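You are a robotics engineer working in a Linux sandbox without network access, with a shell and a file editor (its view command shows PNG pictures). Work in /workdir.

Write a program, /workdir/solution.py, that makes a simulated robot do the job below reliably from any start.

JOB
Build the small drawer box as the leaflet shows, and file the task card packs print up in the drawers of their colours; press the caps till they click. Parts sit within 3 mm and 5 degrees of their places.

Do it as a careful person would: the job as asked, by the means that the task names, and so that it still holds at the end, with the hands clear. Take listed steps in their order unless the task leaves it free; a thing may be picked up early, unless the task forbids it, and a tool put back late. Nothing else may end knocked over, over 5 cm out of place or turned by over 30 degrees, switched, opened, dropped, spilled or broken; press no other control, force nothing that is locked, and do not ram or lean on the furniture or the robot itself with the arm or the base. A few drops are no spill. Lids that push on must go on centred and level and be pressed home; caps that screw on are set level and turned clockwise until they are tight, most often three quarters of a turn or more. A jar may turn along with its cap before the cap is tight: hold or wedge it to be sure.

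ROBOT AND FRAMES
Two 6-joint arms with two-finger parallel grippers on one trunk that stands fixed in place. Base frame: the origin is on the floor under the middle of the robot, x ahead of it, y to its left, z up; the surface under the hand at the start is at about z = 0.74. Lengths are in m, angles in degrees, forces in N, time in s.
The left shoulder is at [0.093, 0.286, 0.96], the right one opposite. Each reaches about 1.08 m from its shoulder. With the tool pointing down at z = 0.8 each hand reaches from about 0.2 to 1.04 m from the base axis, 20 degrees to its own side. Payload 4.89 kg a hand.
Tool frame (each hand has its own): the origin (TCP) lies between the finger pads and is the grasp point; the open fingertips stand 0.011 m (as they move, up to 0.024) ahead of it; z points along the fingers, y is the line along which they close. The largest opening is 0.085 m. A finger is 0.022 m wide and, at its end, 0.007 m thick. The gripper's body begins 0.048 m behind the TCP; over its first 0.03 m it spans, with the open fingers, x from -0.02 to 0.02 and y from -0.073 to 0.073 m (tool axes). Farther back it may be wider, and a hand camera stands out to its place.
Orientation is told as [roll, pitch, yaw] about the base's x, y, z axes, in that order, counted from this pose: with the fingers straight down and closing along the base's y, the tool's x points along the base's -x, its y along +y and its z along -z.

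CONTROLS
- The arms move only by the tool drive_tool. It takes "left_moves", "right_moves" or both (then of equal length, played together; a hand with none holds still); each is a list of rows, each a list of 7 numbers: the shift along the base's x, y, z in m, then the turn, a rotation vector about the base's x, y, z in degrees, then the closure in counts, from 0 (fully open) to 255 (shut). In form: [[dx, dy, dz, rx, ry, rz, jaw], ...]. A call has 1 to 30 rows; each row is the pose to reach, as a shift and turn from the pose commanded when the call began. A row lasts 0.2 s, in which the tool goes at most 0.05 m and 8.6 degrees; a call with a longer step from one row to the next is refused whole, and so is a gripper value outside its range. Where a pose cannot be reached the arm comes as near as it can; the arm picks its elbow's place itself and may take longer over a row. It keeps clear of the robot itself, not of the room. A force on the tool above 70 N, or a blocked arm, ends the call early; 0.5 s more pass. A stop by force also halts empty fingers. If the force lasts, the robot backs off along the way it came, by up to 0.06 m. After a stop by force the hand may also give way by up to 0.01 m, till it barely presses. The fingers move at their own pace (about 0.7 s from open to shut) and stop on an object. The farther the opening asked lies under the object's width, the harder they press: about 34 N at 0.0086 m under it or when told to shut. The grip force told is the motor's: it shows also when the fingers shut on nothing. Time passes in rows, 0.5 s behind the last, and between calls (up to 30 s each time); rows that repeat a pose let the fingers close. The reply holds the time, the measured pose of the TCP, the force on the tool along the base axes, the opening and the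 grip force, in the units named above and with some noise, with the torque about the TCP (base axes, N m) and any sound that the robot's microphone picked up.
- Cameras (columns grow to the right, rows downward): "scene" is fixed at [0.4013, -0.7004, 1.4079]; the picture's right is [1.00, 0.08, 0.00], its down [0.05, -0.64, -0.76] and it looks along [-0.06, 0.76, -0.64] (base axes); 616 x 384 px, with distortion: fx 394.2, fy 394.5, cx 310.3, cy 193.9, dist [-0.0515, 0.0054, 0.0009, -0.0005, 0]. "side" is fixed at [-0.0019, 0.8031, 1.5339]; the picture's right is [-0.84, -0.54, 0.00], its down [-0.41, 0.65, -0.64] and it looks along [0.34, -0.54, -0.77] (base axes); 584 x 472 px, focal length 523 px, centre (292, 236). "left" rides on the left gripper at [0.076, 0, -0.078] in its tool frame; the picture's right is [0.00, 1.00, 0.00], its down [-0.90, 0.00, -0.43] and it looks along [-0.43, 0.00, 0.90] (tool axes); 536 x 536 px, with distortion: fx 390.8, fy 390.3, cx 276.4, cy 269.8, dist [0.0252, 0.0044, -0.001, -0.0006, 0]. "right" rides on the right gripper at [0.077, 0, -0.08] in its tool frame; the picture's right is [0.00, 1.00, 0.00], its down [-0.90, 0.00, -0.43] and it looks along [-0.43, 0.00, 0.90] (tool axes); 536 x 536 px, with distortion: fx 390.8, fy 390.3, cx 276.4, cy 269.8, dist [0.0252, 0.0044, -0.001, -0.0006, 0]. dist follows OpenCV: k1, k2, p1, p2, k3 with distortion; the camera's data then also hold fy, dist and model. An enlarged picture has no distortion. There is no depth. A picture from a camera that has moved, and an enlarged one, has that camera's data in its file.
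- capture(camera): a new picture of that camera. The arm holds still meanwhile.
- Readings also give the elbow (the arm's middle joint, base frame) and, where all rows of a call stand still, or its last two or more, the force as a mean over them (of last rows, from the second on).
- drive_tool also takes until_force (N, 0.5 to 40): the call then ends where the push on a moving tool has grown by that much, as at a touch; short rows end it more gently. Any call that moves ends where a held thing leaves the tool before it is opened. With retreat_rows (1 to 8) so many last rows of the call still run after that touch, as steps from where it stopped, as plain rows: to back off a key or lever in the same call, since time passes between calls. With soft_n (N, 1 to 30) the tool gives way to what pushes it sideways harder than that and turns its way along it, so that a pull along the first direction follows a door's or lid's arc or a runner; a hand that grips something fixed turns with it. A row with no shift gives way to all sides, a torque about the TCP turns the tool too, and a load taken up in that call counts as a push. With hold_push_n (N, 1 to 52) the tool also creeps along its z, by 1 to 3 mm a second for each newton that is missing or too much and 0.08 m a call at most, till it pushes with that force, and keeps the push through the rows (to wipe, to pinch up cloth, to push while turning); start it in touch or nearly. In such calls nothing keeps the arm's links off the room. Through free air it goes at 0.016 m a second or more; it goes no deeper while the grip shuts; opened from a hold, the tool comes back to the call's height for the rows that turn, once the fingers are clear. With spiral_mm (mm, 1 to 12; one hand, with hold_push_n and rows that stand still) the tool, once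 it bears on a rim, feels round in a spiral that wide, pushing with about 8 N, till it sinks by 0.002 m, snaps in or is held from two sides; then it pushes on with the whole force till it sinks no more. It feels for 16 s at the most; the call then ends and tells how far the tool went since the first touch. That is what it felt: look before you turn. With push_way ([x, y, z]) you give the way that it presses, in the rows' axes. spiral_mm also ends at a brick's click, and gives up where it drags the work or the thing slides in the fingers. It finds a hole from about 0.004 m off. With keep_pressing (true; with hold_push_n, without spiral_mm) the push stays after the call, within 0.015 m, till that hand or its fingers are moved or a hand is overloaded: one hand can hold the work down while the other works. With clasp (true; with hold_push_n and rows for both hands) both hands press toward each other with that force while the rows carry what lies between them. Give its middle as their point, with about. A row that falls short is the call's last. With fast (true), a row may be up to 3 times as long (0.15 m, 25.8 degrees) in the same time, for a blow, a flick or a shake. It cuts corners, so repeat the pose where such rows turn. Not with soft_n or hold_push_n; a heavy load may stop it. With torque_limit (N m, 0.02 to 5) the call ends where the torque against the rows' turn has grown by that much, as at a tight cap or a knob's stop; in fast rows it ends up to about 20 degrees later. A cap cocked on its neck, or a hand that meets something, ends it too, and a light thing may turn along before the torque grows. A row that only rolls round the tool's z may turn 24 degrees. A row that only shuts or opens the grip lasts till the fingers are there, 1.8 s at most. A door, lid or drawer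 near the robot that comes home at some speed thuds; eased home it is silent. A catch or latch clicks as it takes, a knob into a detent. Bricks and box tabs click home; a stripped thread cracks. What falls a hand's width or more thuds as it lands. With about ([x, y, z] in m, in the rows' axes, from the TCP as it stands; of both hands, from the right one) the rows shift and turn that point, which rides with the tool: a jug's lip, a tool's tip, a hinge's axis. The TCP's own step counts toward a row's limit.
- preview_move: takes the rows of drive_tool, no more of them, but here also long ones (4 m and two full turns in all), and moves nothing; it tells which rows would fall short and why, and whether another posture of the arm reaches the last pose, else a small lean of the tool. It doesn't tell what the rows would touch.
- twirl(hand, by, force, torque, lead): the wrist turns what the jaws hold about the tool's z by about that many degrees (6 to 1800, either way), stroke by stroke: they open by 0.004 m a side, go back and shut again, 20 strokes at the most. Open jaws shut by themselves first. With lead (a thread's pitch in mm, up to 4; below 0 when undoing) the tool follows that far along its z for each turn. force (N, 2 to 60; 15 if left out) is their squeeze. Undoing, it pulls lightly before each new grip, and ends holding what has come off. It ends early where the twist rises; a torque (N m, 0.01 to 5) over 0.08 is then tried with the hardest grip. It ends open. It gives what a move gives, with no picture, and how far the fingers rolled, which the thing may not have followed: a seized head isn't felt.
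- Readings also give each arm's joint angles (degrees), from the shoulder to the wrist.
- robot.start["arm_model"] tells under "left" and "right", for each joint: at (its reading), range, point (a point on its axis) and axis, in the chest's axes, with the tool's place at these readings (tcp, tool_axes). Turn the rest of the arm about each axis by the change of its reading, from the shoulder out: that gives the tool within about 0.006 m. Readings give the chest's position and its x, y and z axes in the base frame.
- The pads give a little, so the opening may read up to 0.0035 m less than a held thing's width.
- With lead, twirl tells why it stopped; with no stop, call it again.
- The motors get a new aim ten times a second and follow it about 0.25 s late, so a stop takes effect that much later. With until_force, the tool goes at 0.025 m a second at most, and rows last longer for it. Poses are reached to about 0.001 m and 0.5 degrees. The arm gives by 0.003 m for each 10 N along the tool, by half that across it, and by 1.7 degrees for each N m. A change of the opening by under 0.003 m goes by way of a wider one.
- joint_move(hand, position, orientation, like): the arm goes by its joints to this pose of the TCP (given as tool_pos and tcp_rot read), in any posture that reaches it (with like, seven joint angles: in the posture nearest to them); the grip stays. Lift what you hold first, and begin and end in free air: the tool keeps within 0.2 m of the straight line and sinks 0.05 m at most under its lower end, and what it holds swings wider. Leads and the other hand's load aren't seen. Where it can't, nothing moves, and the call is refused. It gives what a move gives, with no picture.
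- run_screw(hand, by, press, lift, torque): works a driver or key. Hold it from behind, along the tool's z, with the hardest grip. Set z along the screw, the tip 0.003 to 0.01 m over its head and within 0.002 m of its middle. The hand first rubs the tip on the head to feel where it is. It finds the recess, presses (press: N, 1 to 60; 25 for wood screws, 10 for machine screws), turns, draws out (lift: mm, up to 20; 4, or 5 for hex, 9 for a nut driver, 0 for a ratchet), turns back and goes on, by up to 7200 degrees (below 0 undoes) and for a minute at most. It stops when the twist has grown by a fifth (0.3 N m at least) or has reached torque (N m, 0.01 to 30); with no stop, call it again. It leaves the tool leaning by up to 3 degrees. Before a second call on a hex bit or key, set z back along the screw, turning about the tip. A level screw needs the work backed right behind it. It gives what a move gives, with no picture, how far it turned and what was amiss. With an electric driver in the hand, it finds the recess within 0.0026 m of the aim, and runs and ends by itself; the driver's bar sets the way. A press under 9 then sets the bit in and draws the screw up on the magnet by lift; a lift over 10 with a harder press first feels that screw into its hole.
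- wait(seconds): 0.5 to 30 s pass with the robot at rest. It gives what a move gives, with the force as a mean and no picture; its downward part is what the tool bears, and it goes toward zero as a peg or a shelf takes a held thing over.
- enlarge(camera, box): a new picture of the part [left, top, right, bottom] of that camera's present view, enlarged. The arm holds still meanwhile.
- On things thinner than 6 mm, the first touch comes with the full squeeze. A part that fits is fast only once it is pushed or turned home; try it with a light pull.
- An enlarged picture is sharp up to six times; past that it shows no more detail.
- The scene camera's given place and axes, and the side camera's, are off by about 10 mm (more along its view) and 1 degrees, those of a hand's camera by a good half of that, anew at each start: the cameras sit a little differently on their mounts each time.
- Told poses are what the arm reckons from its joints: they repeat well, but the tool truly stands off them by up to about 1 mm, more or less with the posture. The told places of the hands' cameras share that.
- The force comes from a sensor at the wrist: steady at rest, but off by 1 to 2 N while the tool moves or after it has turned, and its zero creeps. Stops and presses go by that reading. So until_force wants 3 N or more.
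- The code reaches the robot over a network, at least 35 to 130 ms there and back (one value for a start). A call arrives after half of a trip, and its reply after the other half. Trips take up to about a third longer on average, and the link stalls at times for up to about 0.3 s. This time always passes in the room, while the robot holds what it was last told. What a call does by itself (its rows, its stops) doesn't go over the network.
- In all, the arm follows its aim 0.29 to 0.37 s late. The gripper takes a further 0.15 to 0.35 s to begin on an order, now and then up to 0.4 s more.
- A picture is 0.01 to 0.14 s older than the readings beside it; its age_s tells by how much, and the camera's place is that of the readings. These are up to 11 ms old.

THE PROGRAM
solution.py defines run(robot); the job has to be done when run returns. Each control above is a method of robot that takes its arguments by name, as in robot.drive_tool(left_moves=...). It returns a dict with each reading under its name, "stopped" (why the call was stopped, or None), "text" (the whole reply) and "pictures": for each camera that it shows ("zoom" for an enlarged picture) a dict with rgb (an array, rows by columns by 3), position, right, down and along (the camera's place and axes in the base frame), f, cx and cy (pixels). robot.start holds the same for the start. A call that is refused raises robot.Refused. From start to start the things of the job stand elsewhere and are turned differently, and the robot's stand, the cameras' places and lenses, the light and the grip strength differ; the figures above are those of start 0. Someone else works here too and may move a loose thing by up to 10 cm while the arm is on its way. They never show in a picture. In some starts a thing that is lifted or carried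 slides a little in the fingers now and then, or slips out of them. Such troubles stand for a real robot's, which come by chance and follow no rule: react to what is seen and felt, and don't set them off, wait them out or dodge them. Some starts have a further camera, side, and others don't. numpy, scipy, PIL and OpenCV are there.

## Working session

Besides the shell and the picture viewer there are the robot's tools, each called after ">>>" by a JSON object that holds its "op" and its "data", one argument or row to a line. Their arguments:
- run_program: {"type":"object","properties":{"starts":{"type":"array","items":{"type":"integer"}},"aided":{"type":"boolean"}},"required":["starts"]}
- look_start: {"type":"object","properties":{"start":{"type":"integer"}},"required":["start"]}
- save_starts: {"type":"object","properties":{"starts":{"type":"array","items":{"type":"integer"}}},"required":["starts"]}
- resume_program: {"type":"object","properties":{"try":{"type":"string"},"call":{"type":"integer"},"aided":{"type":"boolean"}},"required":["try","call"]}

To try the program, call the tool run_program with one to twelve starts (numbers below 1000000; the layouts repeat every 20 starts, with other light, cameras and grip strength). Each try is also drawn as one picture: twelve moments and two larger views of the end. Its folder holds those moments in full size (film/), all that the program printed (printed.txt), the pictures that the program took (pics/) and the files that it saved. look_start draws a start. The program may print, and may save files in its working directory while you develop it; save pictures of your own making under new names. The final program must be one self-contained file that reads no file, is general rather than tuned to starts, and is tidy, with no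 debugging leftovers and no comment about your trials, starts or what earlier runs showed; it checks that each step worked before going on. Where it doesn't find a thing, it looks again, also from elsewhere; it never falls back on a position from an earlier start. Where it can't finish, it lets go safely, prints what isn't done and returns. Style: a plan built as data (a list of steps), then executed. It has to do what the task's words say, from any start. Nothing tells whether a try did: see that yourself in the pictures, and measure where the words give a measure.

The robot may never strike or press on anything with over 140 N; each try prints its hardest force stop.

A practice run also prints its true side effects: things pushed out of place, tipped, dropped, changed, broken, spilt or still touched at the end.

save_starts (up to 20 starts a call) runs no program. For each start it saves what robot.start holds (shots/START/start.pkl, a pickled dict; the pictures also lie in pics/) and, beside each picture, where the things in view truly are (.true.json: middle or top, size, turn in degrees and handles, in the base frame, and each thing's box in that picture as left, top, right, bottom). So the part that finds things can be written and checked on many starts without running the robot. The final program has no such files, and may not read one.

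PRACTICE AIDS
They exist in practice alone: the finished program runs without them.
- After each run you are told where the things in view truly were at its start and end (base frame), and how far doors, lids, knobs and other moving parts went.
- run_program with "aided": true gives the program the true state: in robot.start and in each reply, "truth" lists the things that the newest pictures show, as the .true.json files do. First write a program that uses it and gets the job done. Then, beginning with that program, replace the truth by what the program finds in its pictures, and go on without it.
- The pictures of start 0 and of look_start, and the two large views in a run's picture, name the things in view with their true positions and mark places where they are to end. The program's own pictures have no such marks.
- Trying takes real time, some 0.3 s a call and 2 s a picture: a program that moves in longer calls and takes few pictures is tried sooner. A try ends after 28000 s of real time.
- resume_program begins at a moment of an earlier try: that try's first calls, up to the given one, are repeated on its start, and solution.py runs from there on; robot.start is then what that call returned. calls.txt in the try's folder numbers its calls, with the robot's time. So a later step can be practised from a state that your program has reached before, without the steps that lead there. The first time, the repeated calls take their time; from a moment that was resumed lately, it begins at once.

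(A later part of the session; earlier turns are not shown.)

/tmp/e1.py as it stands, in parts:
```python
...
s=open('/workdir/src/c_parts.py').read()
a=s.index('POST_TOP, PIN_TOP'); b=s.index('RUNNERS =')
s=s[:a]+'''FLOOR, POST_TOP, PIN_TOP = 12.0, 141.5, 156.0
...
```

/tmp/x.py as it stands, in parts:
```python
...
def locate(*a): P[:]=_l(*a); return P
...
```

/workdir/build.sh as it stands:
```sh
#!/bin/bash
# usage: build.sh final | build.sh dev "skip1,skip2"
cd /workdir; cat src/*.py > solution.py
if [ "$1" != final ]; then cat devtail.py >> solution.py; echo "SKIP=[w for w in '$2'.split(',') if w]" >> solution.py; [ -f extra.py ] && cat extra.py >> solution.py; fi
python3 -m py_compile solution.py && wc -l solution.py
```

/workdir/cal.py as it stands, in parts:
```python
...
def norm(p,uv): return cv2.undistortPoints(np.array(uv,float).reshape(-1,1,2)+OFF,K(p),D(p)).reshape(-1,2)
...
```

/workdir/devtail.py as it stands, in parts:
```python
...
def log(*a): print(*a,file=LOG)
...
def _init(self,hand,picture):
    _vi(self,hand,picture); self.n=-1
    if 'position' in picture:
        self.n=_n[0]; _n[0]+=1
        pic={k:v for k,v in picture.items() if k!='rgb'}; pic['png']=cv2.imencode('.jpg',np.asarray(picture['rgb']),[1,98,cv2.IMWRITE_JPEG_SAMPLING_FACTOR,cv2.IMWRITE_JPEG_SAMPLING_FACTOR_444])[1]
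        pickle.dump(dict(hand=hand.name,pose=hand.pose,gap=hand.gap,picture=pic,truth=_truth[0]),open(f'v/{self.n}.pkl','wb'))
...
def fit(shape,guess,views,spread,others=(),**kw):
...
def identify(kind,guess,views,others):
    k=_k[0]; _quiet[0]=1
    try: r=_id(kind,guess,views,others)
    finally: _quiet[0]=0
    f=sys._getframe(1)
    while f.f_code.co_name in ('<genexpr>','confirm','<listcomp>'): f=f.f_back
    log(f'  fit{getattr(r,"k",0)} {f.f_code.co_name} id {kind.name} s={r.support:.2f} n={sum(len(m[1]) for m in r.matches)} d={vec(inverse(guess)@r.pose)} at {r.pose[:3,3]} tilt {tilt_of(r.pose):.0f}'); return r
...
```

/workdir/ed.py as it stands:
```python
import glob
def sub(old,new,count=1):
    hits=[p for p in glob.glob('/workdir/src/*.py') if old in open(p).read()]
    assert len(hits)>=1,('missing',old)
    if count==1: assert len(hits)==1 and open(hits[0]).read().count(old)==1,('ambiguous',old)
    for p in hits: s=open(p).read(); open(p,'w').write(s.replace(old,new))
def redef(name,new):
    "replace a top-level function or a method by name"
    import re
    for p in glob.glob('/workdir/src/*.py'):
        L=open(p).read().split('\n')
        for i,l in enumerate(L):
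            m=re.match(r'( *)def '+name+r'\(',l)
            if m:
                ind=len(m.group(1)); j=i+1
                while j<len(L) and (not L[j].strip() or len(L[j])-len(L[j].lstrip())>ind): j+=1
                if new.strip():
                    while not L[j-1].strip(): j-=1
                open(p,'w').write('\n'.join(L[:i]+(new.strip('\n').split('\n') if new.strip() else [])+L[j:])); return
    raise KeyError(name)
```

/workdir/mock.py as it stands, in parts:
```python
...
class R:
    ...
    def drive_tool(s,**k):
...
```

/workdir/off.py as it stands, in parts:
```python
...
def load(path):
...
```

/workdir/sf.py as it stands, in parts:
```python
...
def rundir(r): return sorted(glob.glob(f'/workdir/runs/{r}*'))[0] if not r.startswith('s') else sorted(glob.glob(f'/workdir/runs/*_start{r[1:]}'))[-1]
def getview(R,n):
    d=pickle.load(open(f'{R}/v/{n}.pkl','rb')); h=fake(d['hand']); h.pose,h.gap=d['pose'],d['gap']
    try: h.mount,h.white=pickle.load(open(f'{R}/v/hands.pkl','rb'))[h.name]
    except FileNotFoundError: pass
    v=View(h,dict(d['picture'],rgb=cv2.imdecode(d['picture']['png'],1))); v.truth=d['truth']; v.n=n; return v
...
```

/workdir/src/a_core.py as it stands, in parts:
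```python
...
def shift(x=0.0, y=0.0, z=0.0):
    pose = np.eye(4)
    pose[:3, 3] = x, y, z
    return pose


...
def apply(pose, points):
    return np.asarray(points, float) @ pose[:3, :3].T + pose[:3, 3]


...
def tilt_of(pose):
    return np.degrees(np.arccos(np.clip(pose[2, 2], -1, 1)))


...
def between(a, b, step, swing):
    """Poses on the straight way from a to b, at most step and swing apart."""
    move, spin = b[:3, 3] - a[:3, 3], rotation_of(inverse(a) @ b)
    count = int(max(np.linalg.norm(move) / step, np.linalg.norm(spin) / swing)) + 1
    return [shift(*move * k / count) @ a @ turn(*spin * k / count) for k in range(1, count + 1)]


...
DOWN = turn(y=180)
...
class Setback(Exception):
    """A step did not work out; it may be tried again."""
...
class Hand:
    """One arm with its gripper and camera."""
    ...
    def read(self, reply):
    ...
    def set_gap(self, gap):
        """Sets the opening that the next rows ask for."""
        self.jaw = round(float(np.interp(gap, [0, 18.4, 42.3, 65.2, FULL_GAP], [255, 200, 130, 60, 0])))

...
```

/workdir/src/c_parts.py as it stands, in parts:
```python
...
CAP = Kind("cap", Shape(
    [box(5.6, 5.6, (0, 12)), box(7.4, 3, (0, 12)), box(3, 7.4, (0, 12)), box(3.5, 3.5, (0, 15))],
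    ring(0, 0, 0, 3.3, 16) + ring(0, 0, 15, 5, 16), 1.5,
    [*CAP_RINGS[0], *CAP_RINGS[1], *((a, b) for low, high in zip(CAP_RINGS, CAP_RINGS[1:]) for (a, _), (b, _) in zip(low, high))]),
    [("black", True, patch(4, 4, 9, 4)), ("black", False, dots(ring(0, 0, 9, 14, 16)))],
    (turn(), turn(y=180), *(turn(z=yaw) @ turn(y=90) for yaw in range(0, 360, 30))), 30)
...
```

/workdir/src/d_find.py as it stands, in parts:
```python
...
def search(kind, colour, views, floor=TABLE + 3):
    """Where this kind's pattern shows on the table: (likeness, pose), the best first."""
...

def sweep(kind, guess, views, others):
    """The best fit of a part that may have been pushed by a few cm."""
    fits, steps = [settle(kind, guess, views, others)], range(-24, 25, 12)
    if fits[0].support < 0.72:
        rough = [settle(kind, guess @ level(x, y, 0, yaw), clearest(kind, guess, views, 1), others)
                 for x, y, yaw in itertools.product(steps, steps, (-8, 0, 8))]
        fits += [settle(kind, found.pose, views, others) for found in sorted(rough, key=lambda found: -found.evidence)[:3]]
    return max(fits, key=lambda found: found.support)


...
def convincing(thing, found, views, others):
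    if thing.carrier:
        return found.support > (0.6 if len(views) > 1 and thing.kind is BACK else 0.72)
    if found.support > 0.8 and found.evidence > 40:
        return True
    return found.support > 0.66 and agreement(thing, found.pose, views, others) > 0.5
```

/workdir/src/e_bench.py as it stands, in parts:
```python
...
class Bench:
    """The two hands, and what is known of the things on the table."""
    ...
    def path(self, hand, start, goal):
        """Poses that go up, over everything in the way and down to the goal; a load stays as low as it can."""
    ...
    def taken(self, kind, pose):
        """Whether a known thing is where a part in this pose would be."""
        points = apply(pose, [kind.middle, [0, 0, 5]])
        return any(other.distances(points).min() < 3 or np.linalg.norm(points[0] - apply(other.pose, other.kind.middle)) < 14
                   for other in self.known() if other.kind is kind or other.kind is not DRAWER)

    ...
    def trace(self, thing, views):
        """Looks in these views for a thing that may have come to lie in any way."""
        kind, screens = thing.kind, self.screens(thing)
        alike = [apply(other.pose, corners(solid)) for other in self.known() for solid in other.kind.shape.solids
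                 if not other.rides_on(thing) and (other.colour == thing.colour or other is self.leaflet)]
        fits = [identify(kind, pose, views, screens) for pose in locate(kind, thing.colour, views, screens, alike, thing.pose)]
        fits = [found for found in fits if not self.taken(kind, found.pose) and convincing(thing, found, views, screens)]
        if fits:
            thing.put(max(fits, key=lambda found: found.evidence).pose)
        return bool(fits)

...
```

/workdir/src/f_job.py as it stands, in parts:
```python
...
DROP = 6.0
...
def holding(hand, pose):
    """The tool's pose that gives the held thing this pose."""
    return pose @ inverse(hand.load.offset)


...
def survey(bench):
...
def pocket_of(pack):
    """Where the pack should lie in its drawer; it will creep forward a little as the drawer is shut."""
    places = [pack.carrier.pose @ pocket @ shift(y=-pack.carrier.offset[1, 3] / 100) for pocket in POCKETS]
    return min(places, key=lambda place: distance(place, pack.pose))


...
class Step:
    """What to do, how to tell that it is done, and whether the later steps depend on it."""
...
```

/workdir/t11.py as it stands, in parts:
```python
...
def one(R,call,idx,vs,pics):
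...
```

View /workdir/v/a.jpg

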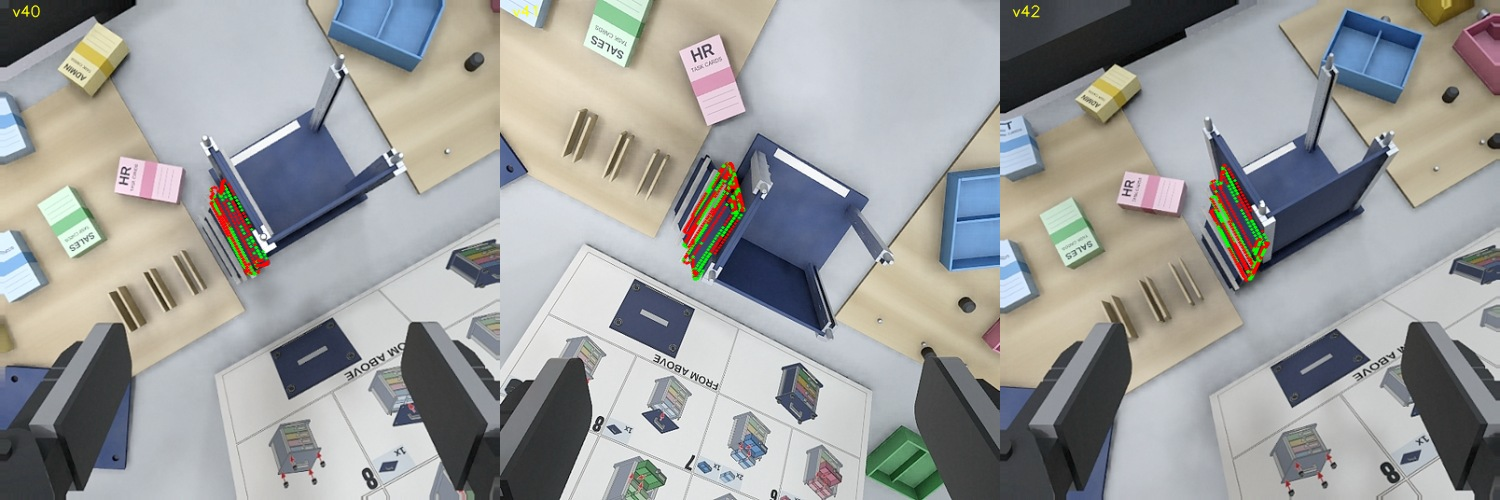

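```bash
cd /workdir; cat > /tmp/e.py <<'EOF'
import sys; sys.path.insert(0,'/workdir')
from ed import *
sub('''def sweep(kind, guess, views, others):''','''def refine(kind, guess, views, others):
    """The best fit that the edges lead to from a rough guess."""
    fits = [identify(kind, guess, views, others)]
    while len(fits) < 3 and fits[-1].support < 0.8 and kind is not CAP:
        guess = fits[-1].pose
        for _ in range(2):
            guess = fit(kind.shape, guess, views, [5] * 6, others, axes=shift(*kind.middle)).pose
        fits.append(identify(kind, guess, views, others))
    return max(fits, key=lambda found: found.evidence)


def sweep(kind, guess, views, others):''')
sub('''        fits = [identify(kind, pose, views, screens) for pose in locate(kind, thing.colour, views, screens, alike, thing.pose)]
        fits = [found for found in fits if not self.taken(kind, found.pose) and convincing(thing, found, views, screens)]
''','''        fits = []
        for pose in locate(kind, thing.colour, views, screens, alike, thing.pose):
            if not any(found.support > 0.85 for found in fits):
                found = refine(kind, pose, views, screens)
                fits += [found] * bool(not self.taken(kind, found.pose) and convincing(thing, found, views, screens))
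''')
sub('''shift(y=-pack.carrier.offset[1, 3] / 100)''','''shift(y=-pack.carrier.offset[1, 3] / 55)''')
EOF
python3 /tmp/e.py
cat >> devtail.py <<'EOF'
_trace=Bench.trace
def _tr(self,thing,views):
    log(f'  TRACE {self.parts.index(thing)} v{[v.n for v in views]} {thing.name}'); r=_trace(self,thing,views)
    key={'top plate':'plate'}.get(thing.kind.name,thing.kind.name); c=apply(thing.pose,thing.kind.middle)
    X=sorted((x for v in views for x in v.truth or [] if key in x['name'] and (thing.colour or '') in x['name'] and (key!='drawer' or 'frame' not in x['name'])),key=lambda x:np.linalg.norm(np.array(x['centre'])*1000-c))
    log(f'  TRACED {thing.name} {r} at {c} tilt {tilt_of(thing.pose):.0f} truth',[(x['centre'],x['tilt']) for x in X[:1]]); return r
Bench.trace=_tr
_take=Bench.take
def _tk(self,thing,goals,holds):
    r=_take(self,thing,goals,holds)
    if r and (holds is thing.kind.all_grips or tilt_of(thing.pose)>10): log(f'  RESCUE {thing.name} tilt {tilt_of(thing.pose):.0f} -> {tilt_of(r[1]):.0f} tool {tilt_of(r[0].pose@DOWN):.0f} -> {tilt_of(holding(*r)@DOWN):.0f} gap {r[0].gap:.0f}')
    return r
Bench.take=_tk
EOF
sed -i 's/    _vi(self,hand,picture); self.n=-1/    _vi(self,hand,picture); self.n=-1; self.truth=_truth[0]/' devtail.py
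cat > harness.py <<'EOF'
import re
START=int(re.search(r'start(\d+)',os.getcwd()).group(1)) if 'start' in os.getcwd() else 0
log('CWD',os.getcwd())
_rng=np.random.default_rng(START+SEED); _drops=Counter(); _arm=[None]
_lift=lift
def lift(bench,hand):
    _lift(bench,hand); t=hand.load
    if _drops[t]<DROPS.get(t.kind.name,0) and tilt_of(t.pose)<10: _drops[t]+=1; _arm[0]=t
_drive=Hand.drive
def _dr(self,poses,**o):
    poses=list(poses)
    if self.load is not None and self.load is _arm[0]:
        _arm[0]=None; k=min(int(_rng.integers(*KROWS.get(self.load.kind.name,(3,12)))),len(poses))
        P=[]
        for p in poses[:k]: P+=between(P[-1] if P else self.pose,p,49.5,8.5)
        rows=self.rows(P); R=list(rows.values())[0]; self.set_gap(min(self.gap+14,85))
        for r in R[-2:]: r[6]=self.jaw
        log(f'  DROP {self.load.name} row {k}/{len(poses)}')
        self.read(self.robot.drive_tool(**rows)); self.jaw=255; self.read(self.robot.drive_tool(**self.rows([self.pose])))
        raise Setback('dropped by the harness')
    _drive(self,poses,**o)
Hand.drive=_dr
TRIES=4; _gone=set(); _fa=Bench.find_again; _miss=Counter()
def _find(self,thing):
    _miss[thing]+=1
    if _miss[thing]>2: thing.lost=False; _gone.add(thing); log('  FAIL GIVEUP',thing.name); return
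    _fa(self,thing); _miss[thing]=0
Bench.find_again=_find
_mp2=make_plan
def make_plan(bench):
    return [Step(s.text,s.action,(lambda s:lambda b,*a: bool(a) and a[0] in _gone or s.done(b,*a))(s),s.arguments,not s.arguments) for s in _mp2(bench)]
EOF
cat > extra.py <<'EOF'
SEED=0; KROWS={'side panel':(8,14)}
EOF
cat harness.py >> extra.py
cat >> extra.py <<'EOF'
if START%2: SKIP=['yellow','pink','blue','plate','cap','centre','shut']; DROPS={'side panel':1,'drawer':1,'pack':1}
else: SKIP=['panel','green','yellow','pink','blue']; DROPS={'frame':1,'top plate':1,'cap':1}
EOF
./build.sh dev; grep -n "CWD\|cwd" -r runs/035_start4/*.txt | head -3; ls runs/035_start4
```

```text
2141 solution.py
calls.txt
film
film.png
log.txt
pics
printed.txt
solution.py
v
```

```bash
cd /workdir; python3 - <<'EOF'
s=open('harness.py').read()
s=s.replace('''import re
START=int(re.search(r'start(\\d+)',os.getcwd()).group(1)) if 'start' in os.getcwd() else 0
log('CWD',os.getcwd())
_rng=np.random.default_rng(START+SEED);''','_rng=None;')
s+='''_run2=run
def run(robot):
    global _rng,SKIP,DROPS
    _rng=np.random.default_rng(int(abs(sum(robot.start['left_tool_pos']))*1e4)+SEED); log('CWD',os.getcwd())
    SKIP,DROPS=SCEN[int(_rng.integers(len(SCEN)))]; _run2(robot)
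'''
open('harness.py','w').write(s)
EOF
cat > extra.py <<'EOF'
SEED=0; KROWS={'side panel':(8,14)}
SCEN=[(['yellow','pink','blue','plate','cap','centre','shut'],{'side panel':1,'drawer':1,'pack':1}),(['panel','green','yellow','pink','blue'],{'frame':1,'top plate':1,'cap':1})]
EOF
cat harness.py >> extra.py; ./build.sh dev; python3 t11.py old
```

```text
2142 solution.py
035_start11 180 side panel True 4s err [   1. -180.   -0.] tilt 18 0.56/1644 c13 e8 | 0.87/1785 c1 e1
026_start7 105 blue pack True 2s err [ 0. -0.  1.] tilt 1 0.98/701 c3 e0
026_start4 213 side panel True 2s err [  0. 180.  -0.] tilt 42 0.81/1877 c5 e0
```

>>> {"op": "run_program", "data": {
  "starts": [0,1,2,3,8,12,14,15,16,17,18,19],
  "aided": true
}}

```text
start 0: the program ran to its end; ended at 28 s after 23 calls; force stops 0; side effects: none; picture: runs/036_start0/film.png
truly, at the start (base frame, m): drawer box frame middle [0.466, 0.11, 0.818], turned -79.0 degrees; side panel middle [0.485, -0.024, 0.81], turned -90.0 degrees; side panel middle [0.485, -0.104, 0.81], turned -90.0 degrees; back panel middle [0.485, -0.062, 0.81], turned -90.0 degrees; green card drawer middle [0.459, 0.341, 0.76], turned -52.0 degrees; green task card pack middle [0.36, -0.317, 0.752], turned -93.0 degrees; green task card pack middle [0.317, -0.106, 0.755], turned -67.0 degrees; yellow card drawer middle [0.26, 0.545, 0.76], turned 12.0 degrees; yellow task card pack middle [0.275, -0.031, 0.755], turned -92.0 degrees; yellow task card pack middle [0.37, -0.259, 0.755], turned -88.0 degrees; pink card drawer middle [0.416, 0.48, 0.76], turned -90.0 degrees; pink task card pack middle [0.248, -0.242, 0.755], turned -159.0 degrees; pink task card pack middle [0.295, 0.045, 0.752], turned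 127.0 degrees; blue card drawer middle [0.289, 0.359, 0.76], turned 86.0 degrees; blue task card pack middle [0.243, 0.19, 0.749], turned 143.0 degrees; blue task card pack middle [0.37, -0.183, 0.755], turned -88.0 degrees
truly, at the end (base frame, m): drawer box frame middle [0.466, 0.11, 0.818], turned -79.0 degrees; side panel middle [0.485, -0.024, 0.81], turned -90.0 degrees; side panel middle [0.485, -0.104, 0.81], turned -90.0 degrees; back panel middle [0.485, -0.062, 0.81], turned -90.0 degrees; green card drawer middle [0.459, 0.341, 0.76], turned -52.0 degrees; green task card pack middle [0.36, -0.317, 0.752], turned -93.0 degrees; green task card pack middle [0.317, -0.106, 0.755], turned -67.0 degrees; yellow card drawer middle [0.26, 0.545, 0.76], turned 12.0 degrees; yellow task card pack middle [0.275, -0.031, 0.755], turned -92.0 degrees; yellow task card pack middle [0.37, -0.259, 0.755], turned -88.0 degrees; pink card drawer middle [0.416, 0.48, 0.76], turned -90.0 degrees; pink task card pack middle [0.248, -0.242, 0.755], turned -159.0 degrees; pink task card pack middle [0.295, 0.045, 0.752], turned 127.0 degrees; blue card drawer middle [0.289, 0.359, 0.76], turned 86.0 degrees; blue task card pack middle [0.243, 0.19, 0.749], turned 143.0 degrees; blue task card pack middle [0.37, -0.183, 0.755], turned -88.0 degrees
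ValueError('zero-size array to reduction operation minimum which has no identity')

start 1: the program ran to its end; ended at 28 s after 23 calls; force stops 0; side effects: none; picture: runs/036_start1/film.png
truly, at the start (base frame, m): drawer box frame middle [0.417, -0.002, 0.818], turned -32.0 degrees; side panel middle [0.485, -0.174, 0.81], turned -90.0 degrees; side panel middle [0.485, -0.254, 0.81], turned -90.0 degrees; back panel middle [0.485, -0.212, 0.81], turned -90.0 degrees; green card drawer middle [0.416, 0.18, 0.76], turned -90.0 degrees; green task card pack middle [0.275, -0.333, 0.755], turned -92.0 degrees; green task card pack middle [0.28, -0.551, 0.749], turned 73.0 degrees; yellow card drawer middle [0.265, 0.37, 0.76], turned 123.0 degrees; yellow task card pack middle [0.261, 0.033, 0.749], turned -21.0 degrees; yellow task card pack middle [0.228, -0.23, 0.755], turned -87.0 degrees; pink card drawer middle [0.419, 0.399, 0.76], turned -96.0 degrees; pink task card pack middle [0.388, -0.31, 0.755], turned 81.0 degrees; pink task card pack middle [0.355, -0.129, 0.753], turned 100.0 degrees; blue card drawer middle [0.291, 0.18, 0.76], turned -90.0 degrees; blue task card pack middle [0.378, -0.485, 0.752], turned 136.0 degrees; blue task card pack middle [0.242, -0.076, 0.749], turned -142.0 degrees
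truly, at the end (base frame, m): drawer box frame middle [0.417, -0.002, 0.818], turned -32.0 degrees; side panel middle [0.485, -0.174, 0.81], turned -90.0 degrees; side panel middle [0.485, -0.254, 0.81], turned -90.0 degrees; back panel middle [0.485, -0.212, 0.81], turned -90.0 degrees; green card drawer middle [0.416, 0.18, 0.76], turned -90.0 degrees; green task card pack middle [0.275, -0.333, 0.755], turned -92.0 degrees; green task card pack middle [0.28, -0.551, 0.749], turned 73.0 degrees; yellow card drawer middle [0.265, 0.37, 0.76], turned 123.0 degrees; yellow task card pack middle [0.261, 0.033, 0.749], turned -21.0 degrees; yellow task card pack middle [0.228, -0.23, 0.755], turned -87.0 degrees; pink card drawer middle [0.419, 0.399, 0.76], turned -96.0 degrees; pink task card pack middle [0.388, -0.31, 0.755], turned 81.0 degrees; pink task card pack middle [0.355, -0.129, 0.753], turned 100.0 degrees; blue card drawer middle [0.291, 0.18, 0.76], turned -90.0 degrees; blue task card pack middle [0.378, -0.485, 0.752], turned 136.0 degrees; blue task card pack middle [0.242, -0.076, 0.749], turned -142.0 degrees
ValueError('zero-size array to reduction operation minimum which has no identity')

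start 2: the program ran to its end; ended at 29 s after 23 calls; force stops 0; side effects: none; picture: runs/036_start2/film.png
truly, at the start (base frame, m): drawer box frame middle [0.472, 0.088, 0.818], turned -77.0 degrees; side panel middle [0.485, -0.074, 0.81], turned -90.0 degrees; side panel middle [0.485, -0.154, 0.81], turned -90.0 degrees; back panel middle [0.485, -0.112, 0.81], turned -90.0 degrees; green card drawer middle [0.416, 0.28, 0.76], turned -90.0 degrees; green task card pack middle [0.266, 0.073, 0.749], turned 122.0 degrees; green task card pack middle [0.524, -0.25, 0.755], turned 38.0 degrees; yellow card drawer middle [0.455, 0.476, 0.76], turned 94.0 degrees; yellow task card pack middle [0.302, -0.012, 0.749], turned 77.0 degrees; yellow task card pack middle [0.232, -0.434, 0.749], turned 150.0 degrees; pink card drawer middle [0.663, 0.432, 0.754], turned 174.0 degrees; pink task card pack middle [0.211, -0.274, 0.753], turned 11.0 degrees; pink task card pack middle [0.271, -0.075, 0.755], turned -87.0 degrees; blue card drawer middle [0.271, 0.237, 0.76], turned -19.0 degrees; blue task card pack middle [0.266, -0.193, 0.755], turned 83.0 degrees; blue task card pack middle [0.423, -0.239, 0.755], turned -79.0 degrees
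truly, at the end (base frame, m): drawer box frame middle [0.472, 0.088, 0.818], turned -77.0 degrees; side panel middle [0.485, -0.074, 0.81], turned -90.0 degrees; side panel middle [0.485, -0.154, 0.81], turned -90.0 degrees; back panel middle [0.485, -0.112, 0.81], turned -90.0 degrees; green card drawer middle [0.416, 0.28, 0.76], turned -90.0 degrees; green task card pack middle [0.266, 0.073, 0.749], turned 122.0 degrees; green task card pack middle [0.524, -0.25, 0.755], turned 38.0 degrees; yellow card drawer middle [0.455, 0.476, 0.76], turned 94.0 degrees; yellow task card pack middle [0.302, -0.012, 0.749], turned 77.0 degrees; yellow task card pack middle [0.232, -0.434, 0.749], turned 150.0 degrees; pink card drawer middle [0.663, 0.432, 0.754], turned 174.0 degrees; pink task card pack middle [0.211, -0.274, 0.753], turned 11.0 degrees; pink task card pack middle [0.271, -0.075, 0.755], turned -87.0 degrees; blue card drawer middle [0.271, 0.237, 0.76], turned -19.0 degrees; blue task card pack middle [0.266, -0.193, 0.755], turned 83.0 degrees; blue task card pack middle [0.423, -0.239, 0.755], turned -79.0 degrees
ValueError('zero-size array to reduction operation minimum which has no identity')

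start 3: the program ran to its end; ended at 29 s after 23 calls; force stops 0; side effects: none; picture: runs/036_start3/film.png
truly, at the start (base frame, m): drawer box frame middle [0.508, 0.185, 0.818], turned -108.0 degrees; side panel middle [0.585, 0.026, 0.81], turned -90.0 degrees; side panel middle [0.585, -0.054, 0.81], turned -90.0 degrees; back panel middle [0.585, -0.012, 0.81], turned -90.0 degrees; green card drawer middle [0.684, 0.568, 0.757], turned 84.0 degrees; green task card pack middle [0.35, -0.135, 0.755], turned 102.0 degrees; green task card pack middle [0.375, 0.133, 0.749], turned 91.0 degrees; yellow card drawer middle [0.373, 0.578, 0.76], turned 143.0 degrees; yellow task card pack middle [0.32, 0.041, 0.754], turned 69.0 degrees; yellow task card pack middle [0.422, -0.298, 0.749], turned 106.0 degrees; pink card drawer middle [0.533, 0.577, 0.76], turned 52.0 degrees; pink task card pack middle [0.32, -0.21, 0.754], turned -1.0 degrees; pink task card pack middle [0.481, -0.083, 0.755], turned -11.0 degrees; blue card drawer middle [0.441, 0.359, 0.76], turned 21.0 degrees; blue task card pack middle [0.367, 0.207, 0.749], turned 59.0 degrees; blue task card pack middle [0.469, -0.209, 0.755], turned 61.0 degrees
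truly, at the end (base frame, m): drawer box frame middle [0.508, 0.185, 0.818], turned -108.0 degrees; side panel middle [0.585, 0.026, 0.81], turned -90.0 degrees; side panel middle [0.585, -0.054, 0.81], turned -90.0 degrees; back panel middle [0.585, -0.012, 0.81], turned -90.0 degrees; green card drawer middle [0.684, 0.568, 0.757], turned 84.0 degrees; green task card pack middle [0.35, -0.135, 0.755], turned 102.0 degrees; green task card pack middle [0.375, 0.133, 0.749], turned 91.0 degrees; yellow card drawer middle [0.373, 0.578, 0.76], turned 143.0 degrees; yellow task card pack middle [0.32, 0.041, 0.754], turned 69.0 degrees; yellow task card pack middle [0.422, -0.298, 0.749], turned 106.0 degrees; pink card drawer middle [0.533, 0.577, 0.76], turned 52.0 degrees; pink task card pack middle [0.32, -0.21, 0.754], turned -1.0 degrees; pink task card pack middle [0.481, -0.083, 0.755], turned -11.0 degrees; blue card drawer middle [0.441, 0.359, 0.76], turned 21.0 degrees; blue task card pack middle [0.367, 0.207, 0.749], turned 59.0 degrees; blue task card pack middle [0.469, -0.209, 0.755], turned 61.0 degrees
ValueError('zero-size array to reduction operation minimum which has no identity')

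start 8: the program ran to its end; ended at 27 s after 23 calls; force stops 0; side effects: none; picture: runs/036_start8/film.png
truly, at the start (base frame, m): drawer box frame middle [0.631, 0.156, 0.818], turned 84.0 degrees; side panel middle [0.635, 0.026, 0.81], turned -90.0 degrees; side panel middle [0.635, -0.054, 0.81], turned -90.0 degrees; back panel middle [0.635, -0.012, 0.81], turned -90.0 degrees; green card drawer middle [0.566, 0.38, 0.76], turned -90.0 degrees; green task card pack middle [0.379, -0.063, 0.755], turned -84.0 degrees; green task card pack middle [0.463, 0.145, 0.749], turned 32.0 degrees; yellow card drawer middle [0.433, 0.579, 0.76], turned -113.0 degrees; yellow task card pack middle [0.483, -0.215, 0.755], turned 92.0 degrees; yellow task card pack middle [0.531, -0.054, 0.755], turned 100.0 degrees; pink card drawer middle [0.566, 0.53, 0.76], turned -90.0 degrees; pink task card pack middle [0.423, -0.341, 0.749], turned 87.0 degrees; pink task card pack middle [0.675, -0.106, 0.755], turned -107.0 degrees; blue card drawer middle [0.393, 0.426, 0.76], turned -101.0 degrees; blue task card pack middle [0.547, -0.319, 0.749], turned -81.0 degrees; blue task card pack middle [0.52, -0.133, 0.755], turned -88.0 degrees
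truly, at the end (base frame, m): drawer box frame middle [0.631, 0.156, 0.818], turned 84.0 degrees; side panel middle [0.635, 0.026, 0.81], turned -90.0 degrees; side panel middle [0.635, -0.054, 0.81], turned -90.0 degrees; back panel middle [0.635, -0.012, 0.81], turned -90.0 degrees; green card drawer middle [0.566, 0.38, 0.76], turned -90.0 degrees; green task card pack middle [0.379, -0.063, 0.755], turned -84.0 degrees; green task card pack middle [0.463, 0.145, 0.749], turned 32.0 degrees; yellow card drawer middle [0.433, 0.579, 0.76], turned -113.0 degrees; yellow task card pack middle [0.483, -0.215, 0.755], turned 92.0 degrees; yellow task card pack middle [0.531, -0.054, 0.755], turned 100.0 degrees; pink card drawer middle [0.566, 0.53, 0.76], turned -90.0 degrees; pink task card pack middle [0.423, -0.341, 0.749], turned 87.0 degrees; pink task card pack middle [0.675, -0.106, 0.755], turned -107.0 degrees; blue card drawer middle [0.393, 0.426, 0.76], turned -101.0 degrees; blue task card pack middle [0.547, -0.319, 0.749], turned -81.0 degrees; blue task card pack middle [0.52, -0.133, 0.755], turned -88.0 degrees
ValueError('zero-size array to reduction operation minimum which has no identity')

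start 12: the program ran to its end; ended at 27 s after 23 calls; force stops 0; side effects: none; picture: runs/036_start12/film.png
truly, at the start (base frame, m): drawer box frame middle [0.471, 0.067, 0.818], turned -176.0 degrees; side panel middle [0.485, -0.124, 0.81], turned -90.0 degrees; side panel middle [0.485, -0.204, 0.81], turned -90.0 degrees; back panel middle [0.485, -0.162, 0.81], turned -90.0 degrees; green card drawer middle [0.273, 0.082, 0.754], turned -12.0 degrees; green task card pack middle [0.247, -0.473, 0.749], turned 69.0 degrees; green task card pack middle [0.324, -0.192, 0.755], turned -28.0 degrees; yellow card drawer middle [0.265, 0.431, 0.76], turned -72.0 degrees; yellow task card pack middle [0.337, -0.278, 0.755], turned -94.0 degrees; yellow task card pack middle [0.364, -0.464, 0.749], turned -78.0 degrees; pink card drawer middle [0.449, 0.392, 0.76], turned -94.0 degrees; pink task card pack middle [0.299, -0.378, 0.755], turned 102.0 degrees; pink task card pack middle [0.339, -0.067, 0.752], turned 98.0 degrees; blue card drawer middle [0.291, 0.23, 0.76], turned -90.0 degrees; blue task card pack middle [0.239, -0.288, 0.755], turned -94.0 degrees; blue task card pack middle [0.25, -0.037, 0.749], turned 0.0 degrees
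truly, at the end (base frame, m): drawer box frame middle [0.471, 0.067, 0.818], turned -176.0 degrees; side panel middle [0.485, -0.124, 0.81], turned -90.0 degrees; side panel middle [0.485, -0.204, 0.81], turned -90.0 degrees; back panel middle [0.485, -0.162, 0.81], turned -90.0 degrees; green card drawer middle [0.273, 0.082, 0.754], turned -12.0 degrees; green task card pack middle [0.247, -0.473, 0.749], turned 69.0 degrees; green task card pack middle [0.324, -0.192, 0.755], turned -28.0 degrees; yellow card drawer middle [0.265, 0.431, 0.76], turned -72.0 degrees; yellow task card pack middle [0.337, -0.278, 0.755], turned -94.0 degrees; yellow task card pack middle [0.364, -0.464, 0.749], turned -78.0 degrees; pink card drawer middle [0.449, 0.392, 0.76], turned -94.0 degrees; pink task card pack middle [0.299, -0.378, 0.755], turned 102.0 degrees; pink task card pack middle [0.339, -0.067, 0.752], turned 98.0 degrees; blue card drawer middle [0.291, 0.23, 0.76], turned -90.0 degrees; blue task card pack middle [0.239, -0.288, 0.755], turned -94.0 degrees; blue task card pack middle [0.25, -0.037, 0.749], turned 0.0 degrees
ValueError('zero-size array to reduction operation minimum which has no identity')

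start 14: the program ran to its end; ended at 27 s after 23 calls; force stops 0; side effects: none; picture: runs/036_start14/film.png
truly, at the start (base frame, m): drawer box frame middle [0.508, -0.006, 0.818], turned -77.0 degrees; side panel middle [0.532, -0.155, 0.81], turned -88.0 degrees; side panel middle [0.535, -0.235, 0.81], turned -88.0 degrees; back panel middle [0.533, -0.193, 0.81], turned -88.0 degrees; green card drawer middle [0.469, 0.191, 0.76], turned 101.0 degrees; green task card pack middle [0.439, -0.515, 0.749], turned 2.0 degrees; green task card pack middle [0.368, -0.008, 0.749], turned 147.0 degrees; yellow card drawer middle [0.291, 0.328, 0.76], turned 89.0 degrees; yellow task card pack middle [0.439, -0.267, 0.755], turned 138.0 degrees; yellow task card pack middle [0.312, -0.281, 0.755], turned 64.0 degrees; pink card drawer middle [0.466, 0.33, 0.76], turned -90.0 degrees; pink task card pack middle [0.351, -0.501, 0.749], turned 107.0 degrees; pink task card pack middle [0.319, -0.102, 0.752], turned -103.0 degrees; blue card drawer middle [0.341, 0.18, 0.76], turned -90.0 degrees; blue task card pack middle [0.287, -0.398, 0.755], turned -173.0 degrees; blue task card pack middle [0.39, -0.379, 0.755], turned -37.0 degrees
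truly, at the end (base frame, m): drawer box frame middle [0.508, -0.006, 0.818], turned -77.0 degrees; side panel middle [0.532, -0.155, 0.81], turned -88.0 degrees; side panel middle [0.535, -0.235, 0.81], turned -88.0 degrees; back panel middle [0.533, -0.193, 0.81], turned -88.0 degrees; green card drawer middle [0.469, 0.191, 0.76], turned 101.0 degrees; green task card pack middle [0.439, -0.515, 0.749], turned 2.0 degrees; green task card pack middle [0.368, -0.008, 0.749], turned 147.0 degrees; yellow card drawer middle [0.291, 0.328, 0.76], turned 89.0 degrees; yellow task card pack middle [0.439, -0.267, 0.755], turned 138.0 degrees; yellow task card pack middle [0.312, -0.281, 0.755], turned 64.0 degrees; pink card drawer middle [0.466, 0.33, 0.76], turned -90.0 degrees; pink task card pack middle [0.351, -0.501, 0.749], turned 107.0 degrees; pink task card pack middle [0.319, -0.102, 0.752], turned -103.0 degrees; blue card drawer middle [0.341, 0.18, 0.76], turned -90.0 degrees; blue task card pack middle [0.287, -0.398, 0.755], turned -173.0 degrees; blue task card pack middle [0.39, -0.379, 0.755], turned -37.0 degrees
ValueError('zero-size array to reduction operation minimum which has no identity')

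start 15: the program ran to its end; ended at 28 s after 23 calls; force stops 0; side effects: none; picture: runs/036_start15/film.png
truly, at the start (base frame, m): drawer box frame middle [0.463, 0.024, 0.818], turned -177.0 degrees; side panel middle [0.535, -0.124, 0.81], turned -90.0 degrees; side panel middle [0.535, -0.204, 0.81], turned -90.0 degrees; back panel middle [0.535, -0.162, 0.81], turned -90.0 degrees; green card drawer middle [0.487, 0.181, 0.76], turned 12.0 degrees; green task card pack middle [0.341, -0.269, 0.755], turned 101.0 degrees; green task card pack middle [0.42, -0.207, 0.755], turned -88.0 degrees; yellow card drawer middle [0.306, 0.353, 0.76], turned -93.0 degrees; yellow task card pack middle [0.277, -0.177, 0.755], turned -90.0 degrees; yellow task card pack middle [0.339, -0.473, 0.749], turned -56.0 degrees; pink card drawer middle [0.466, 0.38, 0.76], turned -90.0 degrees; pink task card pack middle [0.306, -0.072, 0.753], turned 116.0 degrees; pink task card pack middle [0.539, -0.408, 0.753], turned 93.0 degrees; blue card drawer middle [0.342, 0.23, 0.76], turned -90.0 degrees; blue task card pack middle [0.298, 0.018, 0.749], turned -149.0 degrees; blue task card pack middle [0.507, -0.269, 0.755], turned 169.0 degrees
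truly, at the end (base frame, m): drawer box frame middle [0.463, 0.024, 0.818], turned -177.0 degrees; side panel middle [0.535, -0.124, 0.81], turned -90.0 degrees; side panel middle [0.535, -0.204, 0.81], turned -90.0 degrees; back panel middle [0.535, -0.162, 0.81], turned -90.0 degrees; green card drawer middle [0.487, 0.181, 0.76], turned 12.0 degrees; green task card pack middle [0.341, -0.269, 0.755], turned 101.0 degrees; green task card pack middle [0.42, -0.207, 0.755], turned -88.0 degrees; yellow card drawer middle [0.306, 0.353, 0.76], turned -93.0 degrees; yellow task card pack middle [0.277, -0.177, 0.755], turned -90.0 degrees; yellow task card pack middle [0.339, -0.473, 0.749], turned -56.0 degrees; pink card drawer middle [0.466, 0.38, 0.76], turned -90.0 degrees; pink task card pack middle [0.306, -0.072, 0.753], turned 116.0 degrees; pink task card pack middle [0.539, -0.408, 0.753], turned 93.0 degrees; blue card drawer middle [0.342, 0.23, 0.76], turned -90.0 degrees; blue task card pack middle [0.298, 0.018, 0.749], turned -149.0 degrees; blue task card pack middle [0.507, -0.269, 0.755], turned 169.0 degrees
ValueError('zero-size array to reduction operation minimum which has no identity')

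start 16: the program ran to its end; ended at 27 s after 23 calls; force stops 0; side effects: none; picture: runs/036_start16/film.png
truly, at the start (base frame, m): drawer box frame middle [0.512, 0.069, 0.818], turned 81.0 degrees; side panel middle [0.535, -0.074, 0.81], turned -90.0 degrees; side panel middle [0.535, -0.154, 0.81], turned -90.0 degrees; back panel middle [0.535, -0.112, 0.81], turned -90.0 degrees; green card drawer middle [0.457, 0.267, 0.76], turned 20.0 degrees; green task card pack middle [0.258, -0.234, 0.752], turned -5.0 degrees; green task card pack middle [0.327, -0.036, 0.754], turned 9.0 degrees; yellow card drawer middle [0.341, 0.43, 0.76], turned -90.0 degrees; yellow task card pack middle [0.304, -0.139, 0.755], turned -87.0 degrees; yellow task card pack middle [0.42, -0.309, 0.755], turned -88.0 degrees; pink card drawer middle [0.652, 0.47, 0.757], turned -155.0 degrees; pink task card pack middle [0.264, -0.36, 0.753], turned 155.0 degrees; pink task card pack middle [0.399, -0.229, 0.755], turned 82.0 degrees; blue card drawer middle [0.297, 0.289, 0.76], turned -68.0 degrees; blue task card pack middle [0.409, -0.427, 0.749], turned -161.0 degrees; blue task card pack middle [0.3, 0.058, 0.749], turned -56.0 degrees
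truly, at the end (base frame, m): drawer box frame middle [0.512, 0.069, 0.818], turned 81.0 degrees; side panel middle [0.535, -0.074, 0.81], turned -90.0 degrees; side panel middle [0.535, -0.154, 0.81], turned -90.0 degrees; back panel middle [0.535, -0.112, 0.81], turned -90.0 degrees; green card drawer middle [0.457, 0.267, 0.76], turned 20.0 degrees; green task card pack middle [0.258, -0.234, 0.752], turned -5.0 degrees; green task card pack middle [0.327, -0.036, 0.754], turned 9.0 degrees; yellow card drawer middle [0.341, 0.43, 0.76], turned -90.0 degrees; yellow task card pack middle [0.304, -0.139, 0.755], turned -87.0 degrees; yellow task card pack middle [0.42, -0.309, 0.755], turned -88.0 degrees; pink card drawer middle [0.652, 0.47, 0.757], turned -155.0 degrees; pink task card pack middle [0.264, -0.36, 0.753], turned 155.0 degrees; pink task card pack middle [0.399, -0.229, 0.755], turned 82.0 degrees; blue card drawer middle [0.297, 0.289, 0.76], turned -68.0 degrees; blue task card pack middle [0.409, -0.427, 0.749], turned -161.0 degrees; blue task card pack middle [0.3, 0.058, 0.749], turned -56.0 degrees
ValueError('zero-size array to reduction operation minimum which has no identity')

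start 17: the program ran to its end; ended at 28 s after 23 calls; force stops 0; side effects: none; picture: runs/036_start17/film.png
truly, at the start (base frame, m): drawer box frame middle [0.514, 0.05, 0.818], turned -87.0 degrees; side panel middle [0.535, -0.074, 0.81], turned -90.0 degrees; side panel middle [0.535, -0.154, 0.81], turned -90.0 degrees; back panel middle [0.535, -0.112, 0.81], turned -90.0 degrees; green card drawer middle [0.482, 0.277, 0.76], turned -89.0 degrees; green task card pack middle [0.286, -0.25, 0.755], turned 173.0 degrees; green task card pack middle [0.42, -0.157, 0.755], turned -88.0 degrees; yellow card drawer middle [0.319, 0.371, 0.76], turned 9.0 degrees; yellow task card pack middle [0.3, 0.013, 0.749], turned -61.0 degrees; yellow task card pack middle [0.42, -0.309, 0.755], turned -88.0 degrees; pink card drawer middle [0.479, 0.427, 0.76], turned -89.0 degrees; pink task card pack middle [0.409, -0.419, 0.749], turned 29.0 degrees; pink task card pack middle [0.278, -0.159, 0.755], turned 114.0 degrees; blue card drawer middle [0.346, 0.204, 0.76], turned 113.0 degrees; blue task card pack middle [0.318, -0.354, 0.754], turned 28.0 degrees; blue task card pack middle [0.377, -0.245, 0.755], turned -106.0 degrees
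truly, at the end (base frame, m): drawer box frame middle [0.514, 0.05, 0.818], turned -87.0 degrees; side panel middle [0.535, -0.074, 0.81], turned -90.0 degrees; side panel middle [0.535, -0.154, 0.81], turned -90.0 degrees; back panel middle [0.535, -0.112, 0.81], turned -90.0 degrees; green card drawer middle [0.482, 0.277, 0.76], turned -89.0 degrees; green task card pack middle [0.286, -0.25, 0.755], turned 173.0 degrees; green task card pack middle [0.42, -0.157, 0.755], turned -88.0 degrees; yellow card drawer middle [0.319, 0.371, 0.76], turned 9.0 degrees; yellow task card pack middle [0.3, 0.013, 0.749], turned -61.0 degrees; yellow task card pack middle [0.42, -0.309, 0.755], turned -88.0 degrees; pink card drawer middle [0.479, 0.427, 0.76], turned -89.0 degrees; pink task card pack middle [0.409, -0.419, 0.749], turned 29.0 degrees; pink task card pack middle [0.278, -0.159, 0.755], turned 114.0 degrees; blue card drawer middle [0.346, 0.204, 0.76], turned 113.0 degrees; blue task card pack middle [0.318, -0.354, 0.754], turned 28.0 degrees; blue task card pack middle [0.377, -0.245, 0.755], turned -106.0 degrees
ValueError('zero-size array to reduction operation minimum which has no identity')

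start 18: the program ran to its end; ended at 27 s after 23 calls; force stops 0; side effects: none; picture: runs/036_start18/film.png
truly, at the start (base frame, m): drawer box frame middle [0.583, 0.2, 0.818], turned -81.0 degrees; side panel middle [0.635, 0.026, 0.81], turned -90.0 degrees; side panel middle [0.635, -0.054, 0.81], turned -90.0 degrees; back panel middle [0.635, -0.012, 0.81], turned -90.0 degrees; green card drawer middle [0.793, 0.498, 0.754], turned -177.0 degrees; green task card pack middle [0.465, -0.15, 0.755], turned 36.0 degrees; green task card pack middle [0.41, 0.18, 0.749], turned -51.0 degrees; yellow card drawer middle [0.4, 0.521, 0.76], turned -54.0 degrees; yellow task card pack middle [0.373, 0.041, 0.755], turned -10.0 degrees; yellow task card pack middle [0.509, -0.268, 0.753], turned -178.0 degrees; pink card drawer middle [0.566, 0.53, 0.76], turned -90.0 degrees; pink task card pack middle [0.433, -0.334, 0.749], turned -170.0 degrees; pink task card pack middle [0.542, 0.074, 0.753], turned -94.0 degrees; blue card drawer middle [0.397, 0.312, 0.76], turned -104.0 degrees; blue task card pack middle [0.513, -0.022, 0.755], turned 106.0 degrees; blue task card pack middle [0.554, -0.108, 0.755], turned -94.0 degrees
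truly, at the end (base frame, m): drawer box frame middle [0.583, 0.2, 0.818], turned -81.0 degrees; side panel middle [0.635, 0.026, 0.81], turned -90.0 degrees; side panel middle [0.635, -0.054, 0.81], turned -90.0 degrees; back panel middle [0.635, -0.012, 0.81], turned -90.0 degrees; green card drawer middle [0.793, 0.498, 0.754], turned -177.0 degrees; green task card pack middle [0.465, -0.15, 0.755], turned 36.0 degrees; green task card pack middle [0.41, 0.18, 0.749], turned -51.0 degrees; yellow card drawer middle [0.4, 0.521, 0.76], turned -54.0 degrees; yellow task card pack middle [0.373, 0.041, 0.755], turned -10.0 degrees; yellow task card pack middle [0.509, -0.268, 0.753], turned -178.0 degrees; pink card drawer middle [0.566, 0.53, 0.76], turned -90.0 degrees; pink task card pack middle [0.433, -0.334, 0.749], turned -170.0 degrees; pink task card pack middle [0.542, 0.074, 0.753], turned -94.0 degrees; blue card drawer middle [0.397, 0.312, 0.76], turned -104.0 degrees; blue task card pack middle [0.513, -0.022, 0.755], turned 106.0 degrees; blue task card pack middle [0.554, -0.108, 0.755], turned -94.0 degrees
ValueError('zero-size array to reduction operation minimum which has no identity')

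start 19: the program ran to its end; ended at 27 s after 23 calls; force stops 0; side effects: none; picture: runs/036_start19/film.png
truly, at the start (base frame, m): drawer box frame middle [0.549, -0.034, 0.818], turned -97.0 degrees; side panel middle [0.535, -0.174, 0.81], turned -90.0 degrees; side panel middle [0.535, -0.254, 0.81], turned -90.0 degrees; back panel middle [0.535, -0.212, 0.81], turned -90.0 degrees; green card drawer middle [0.455, 0.16, 0.76], turned -171.0 degrees; green task card pack middle [0.589, -0.324, 0.755], turned -5.0 degrees; green task card pack middle [0.266, -0.179, 0.753], turned -180.0 degrees; yellow card drawer middle [0.334, 0.363, 0.76], turned -80.0 degrees; yellow task card pack middle [0.382, -0.078, 0.749], turned -44.0 degrees; yellow task card pack middle [0.426, -0.472, 0.752], turned 73.0 degrees; pink card drawer middle [0.466, 0.33, 0.76], turned -90.0 degrees; pink task card pack middle [0.303, -0.416, 0.755], turned 56.0 degrees; pink task card pack middle [0.301, 0.033, 0.749], turned -40.0 degrees; blue card drawer middle [0.311, 0.174, 0.76], turned 166.0 degrees; blue task card pack middle [0.509, -0.318, 0.755], turned -127.0 degrees; blue task card pack middle [0.298, -0.284, 0.755], turned 127.0 degrees
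truly, at the end (base frame, m): drawer box frame middle [0.549, -0.034, 0.818], turned -97.0 degrees; side panel middle [0.535, -0.174, 0.81], turned -90.0 degrees; side panel middle [0.535, -0.254, 0.81], turned -90.0 degrees; back panel middle [0.535, -0.212, 0.81], turned -90.0 degrees; green card drawer middle [0.455, 0.16, 0.76], turned -171.0 degrees; green task card pack middle [0.589, -0.324, 0.755], turned -5.0 degrees; green task card pack middle [0.266, -0.179, 0.753], turned -180.0 degrees; yellow card drawer middle [0.334, 0.363, 0.76], turned -80.0 degrees; yellow task card pack middle [0.382, -0.078, 0.749], turned -44.0 degrees; yellow task card pack middle [0.426, -0.472, 0.752], turned 73.0 degrees; pink card drawer middle [0.466, 0.33, 0.76], turned -90.0 degrees; pink task card pack middle [0.303, -0.416, 0.755], turned 56.0 degrees; pink task card pack middle [0.301, 0.033, 0.749], turned -40.0 degrees; blue card drawer middle [0.311, 0.174, 0.76], turned 166.0 degrees; blue task card pack middle [0.509, -0.318, 0.755], turned -127.0 degrees; blue task card pack middle [0.298, -0.284, 0.755], turned 127.0 degrees
ValueError('zero-size array to reduction operation minimum which has no identity')
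```

```bash
cd /workdir; grep -A1 -E "CWD|File" runs/036_start0/log.txt | tail -22 | cut -c1-150; head -1 runs/036_start0/log.txt
```

```text
--
  File "solution.py", line 1678, in survey
    spots.append(calibrate(hand, own))
--
  File "solution.py", line 563, in calibrate
    pads = fit(PAD_EDGES, np.eye(4), [still], (5, 5, 5, 0.3, 0.3, 0.6), past_fingers=False)
  File "solution.py", line 2021, in fit
    r=_fit(shape,guess,views,spread,others,**kw); nm=_name(shape)
  File "solution.py", line 471, in fit
    found = [(view, *edge_samples(shape, pose, view, others, past_fingers)) for view in views]
--
  File "solution.py", line 442, in edge_samples
    seen &= ~other.hides(place, view.eye, points)
--
  File "solution.py", line 318, in hides
    return self.meets(pose, eye, points) < 1
--
  File "solution.py", line 315, in meets
    return np.where((enter < leave) & (leave > 0), enter, np.inf).min(axis=-1)
--
    return umr_minimum(a, axis, None, out, keepdims, initial, where)
CWD /workdir/runs/036_start0
```

```bash
cd /workdir; cat > /tmp/e.py <<'EOF'
import sys; sys.path.insert(0,'/workdir')
from ed import *
sub('''np.where((enter < leave) & (leave > 0), enter, np.inf).min(axis=-1)''','''enter.min(axis=-1, where=(enter < leave) & (leave > 0), initial=np.inf)''')
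EOF
python3 /tmp/e.py
sed -i "s/SCEN\[int(_rng.integers(len(SCEN)))\]/SCEN[int(os.getcwd().split('start')[-1])%len(SCEN)]/" harness.py
cat > smoke.py <<'EOF'
exec(open('/workdir/t11.py').read().split("if __name__=='__main__':\n    pics")[0])
R=rundir('035_start11'); V=[getview(R,n) for n in range(15)]
b=Bench(types.SimpleNamespace(start=pickle.load(open('shots/0/start.pkl','rb'))))
for v in V: v.hand=b.hands[v.hand.name=='right']
b.overview=lambda h:[v for v in V[:13] if v.hand is h]; b.look_at=lambda *a,**k:V[13:]
survey(b); print('survey ok',b.site[:2,3]); one(R,180,None,(40,41,42,43),None)
EOF
head -2 extra.py > /tmp/h; cat /tmp/h harness.py > extra.py; ./build.sh dev; python3 smoke.py; python3 mock.py 5
```

```text
2142 solution.py
survey ok [454.03  24.94]
035_start11 180 side panel True 4s err [   1. -180.   -0.] tilt 18 0.56/1644 c13 e8 | 0.87/1785 c1 e1
5 1 ['pink pack'] [517.58  95.66] rows 3473 cpu 17
```

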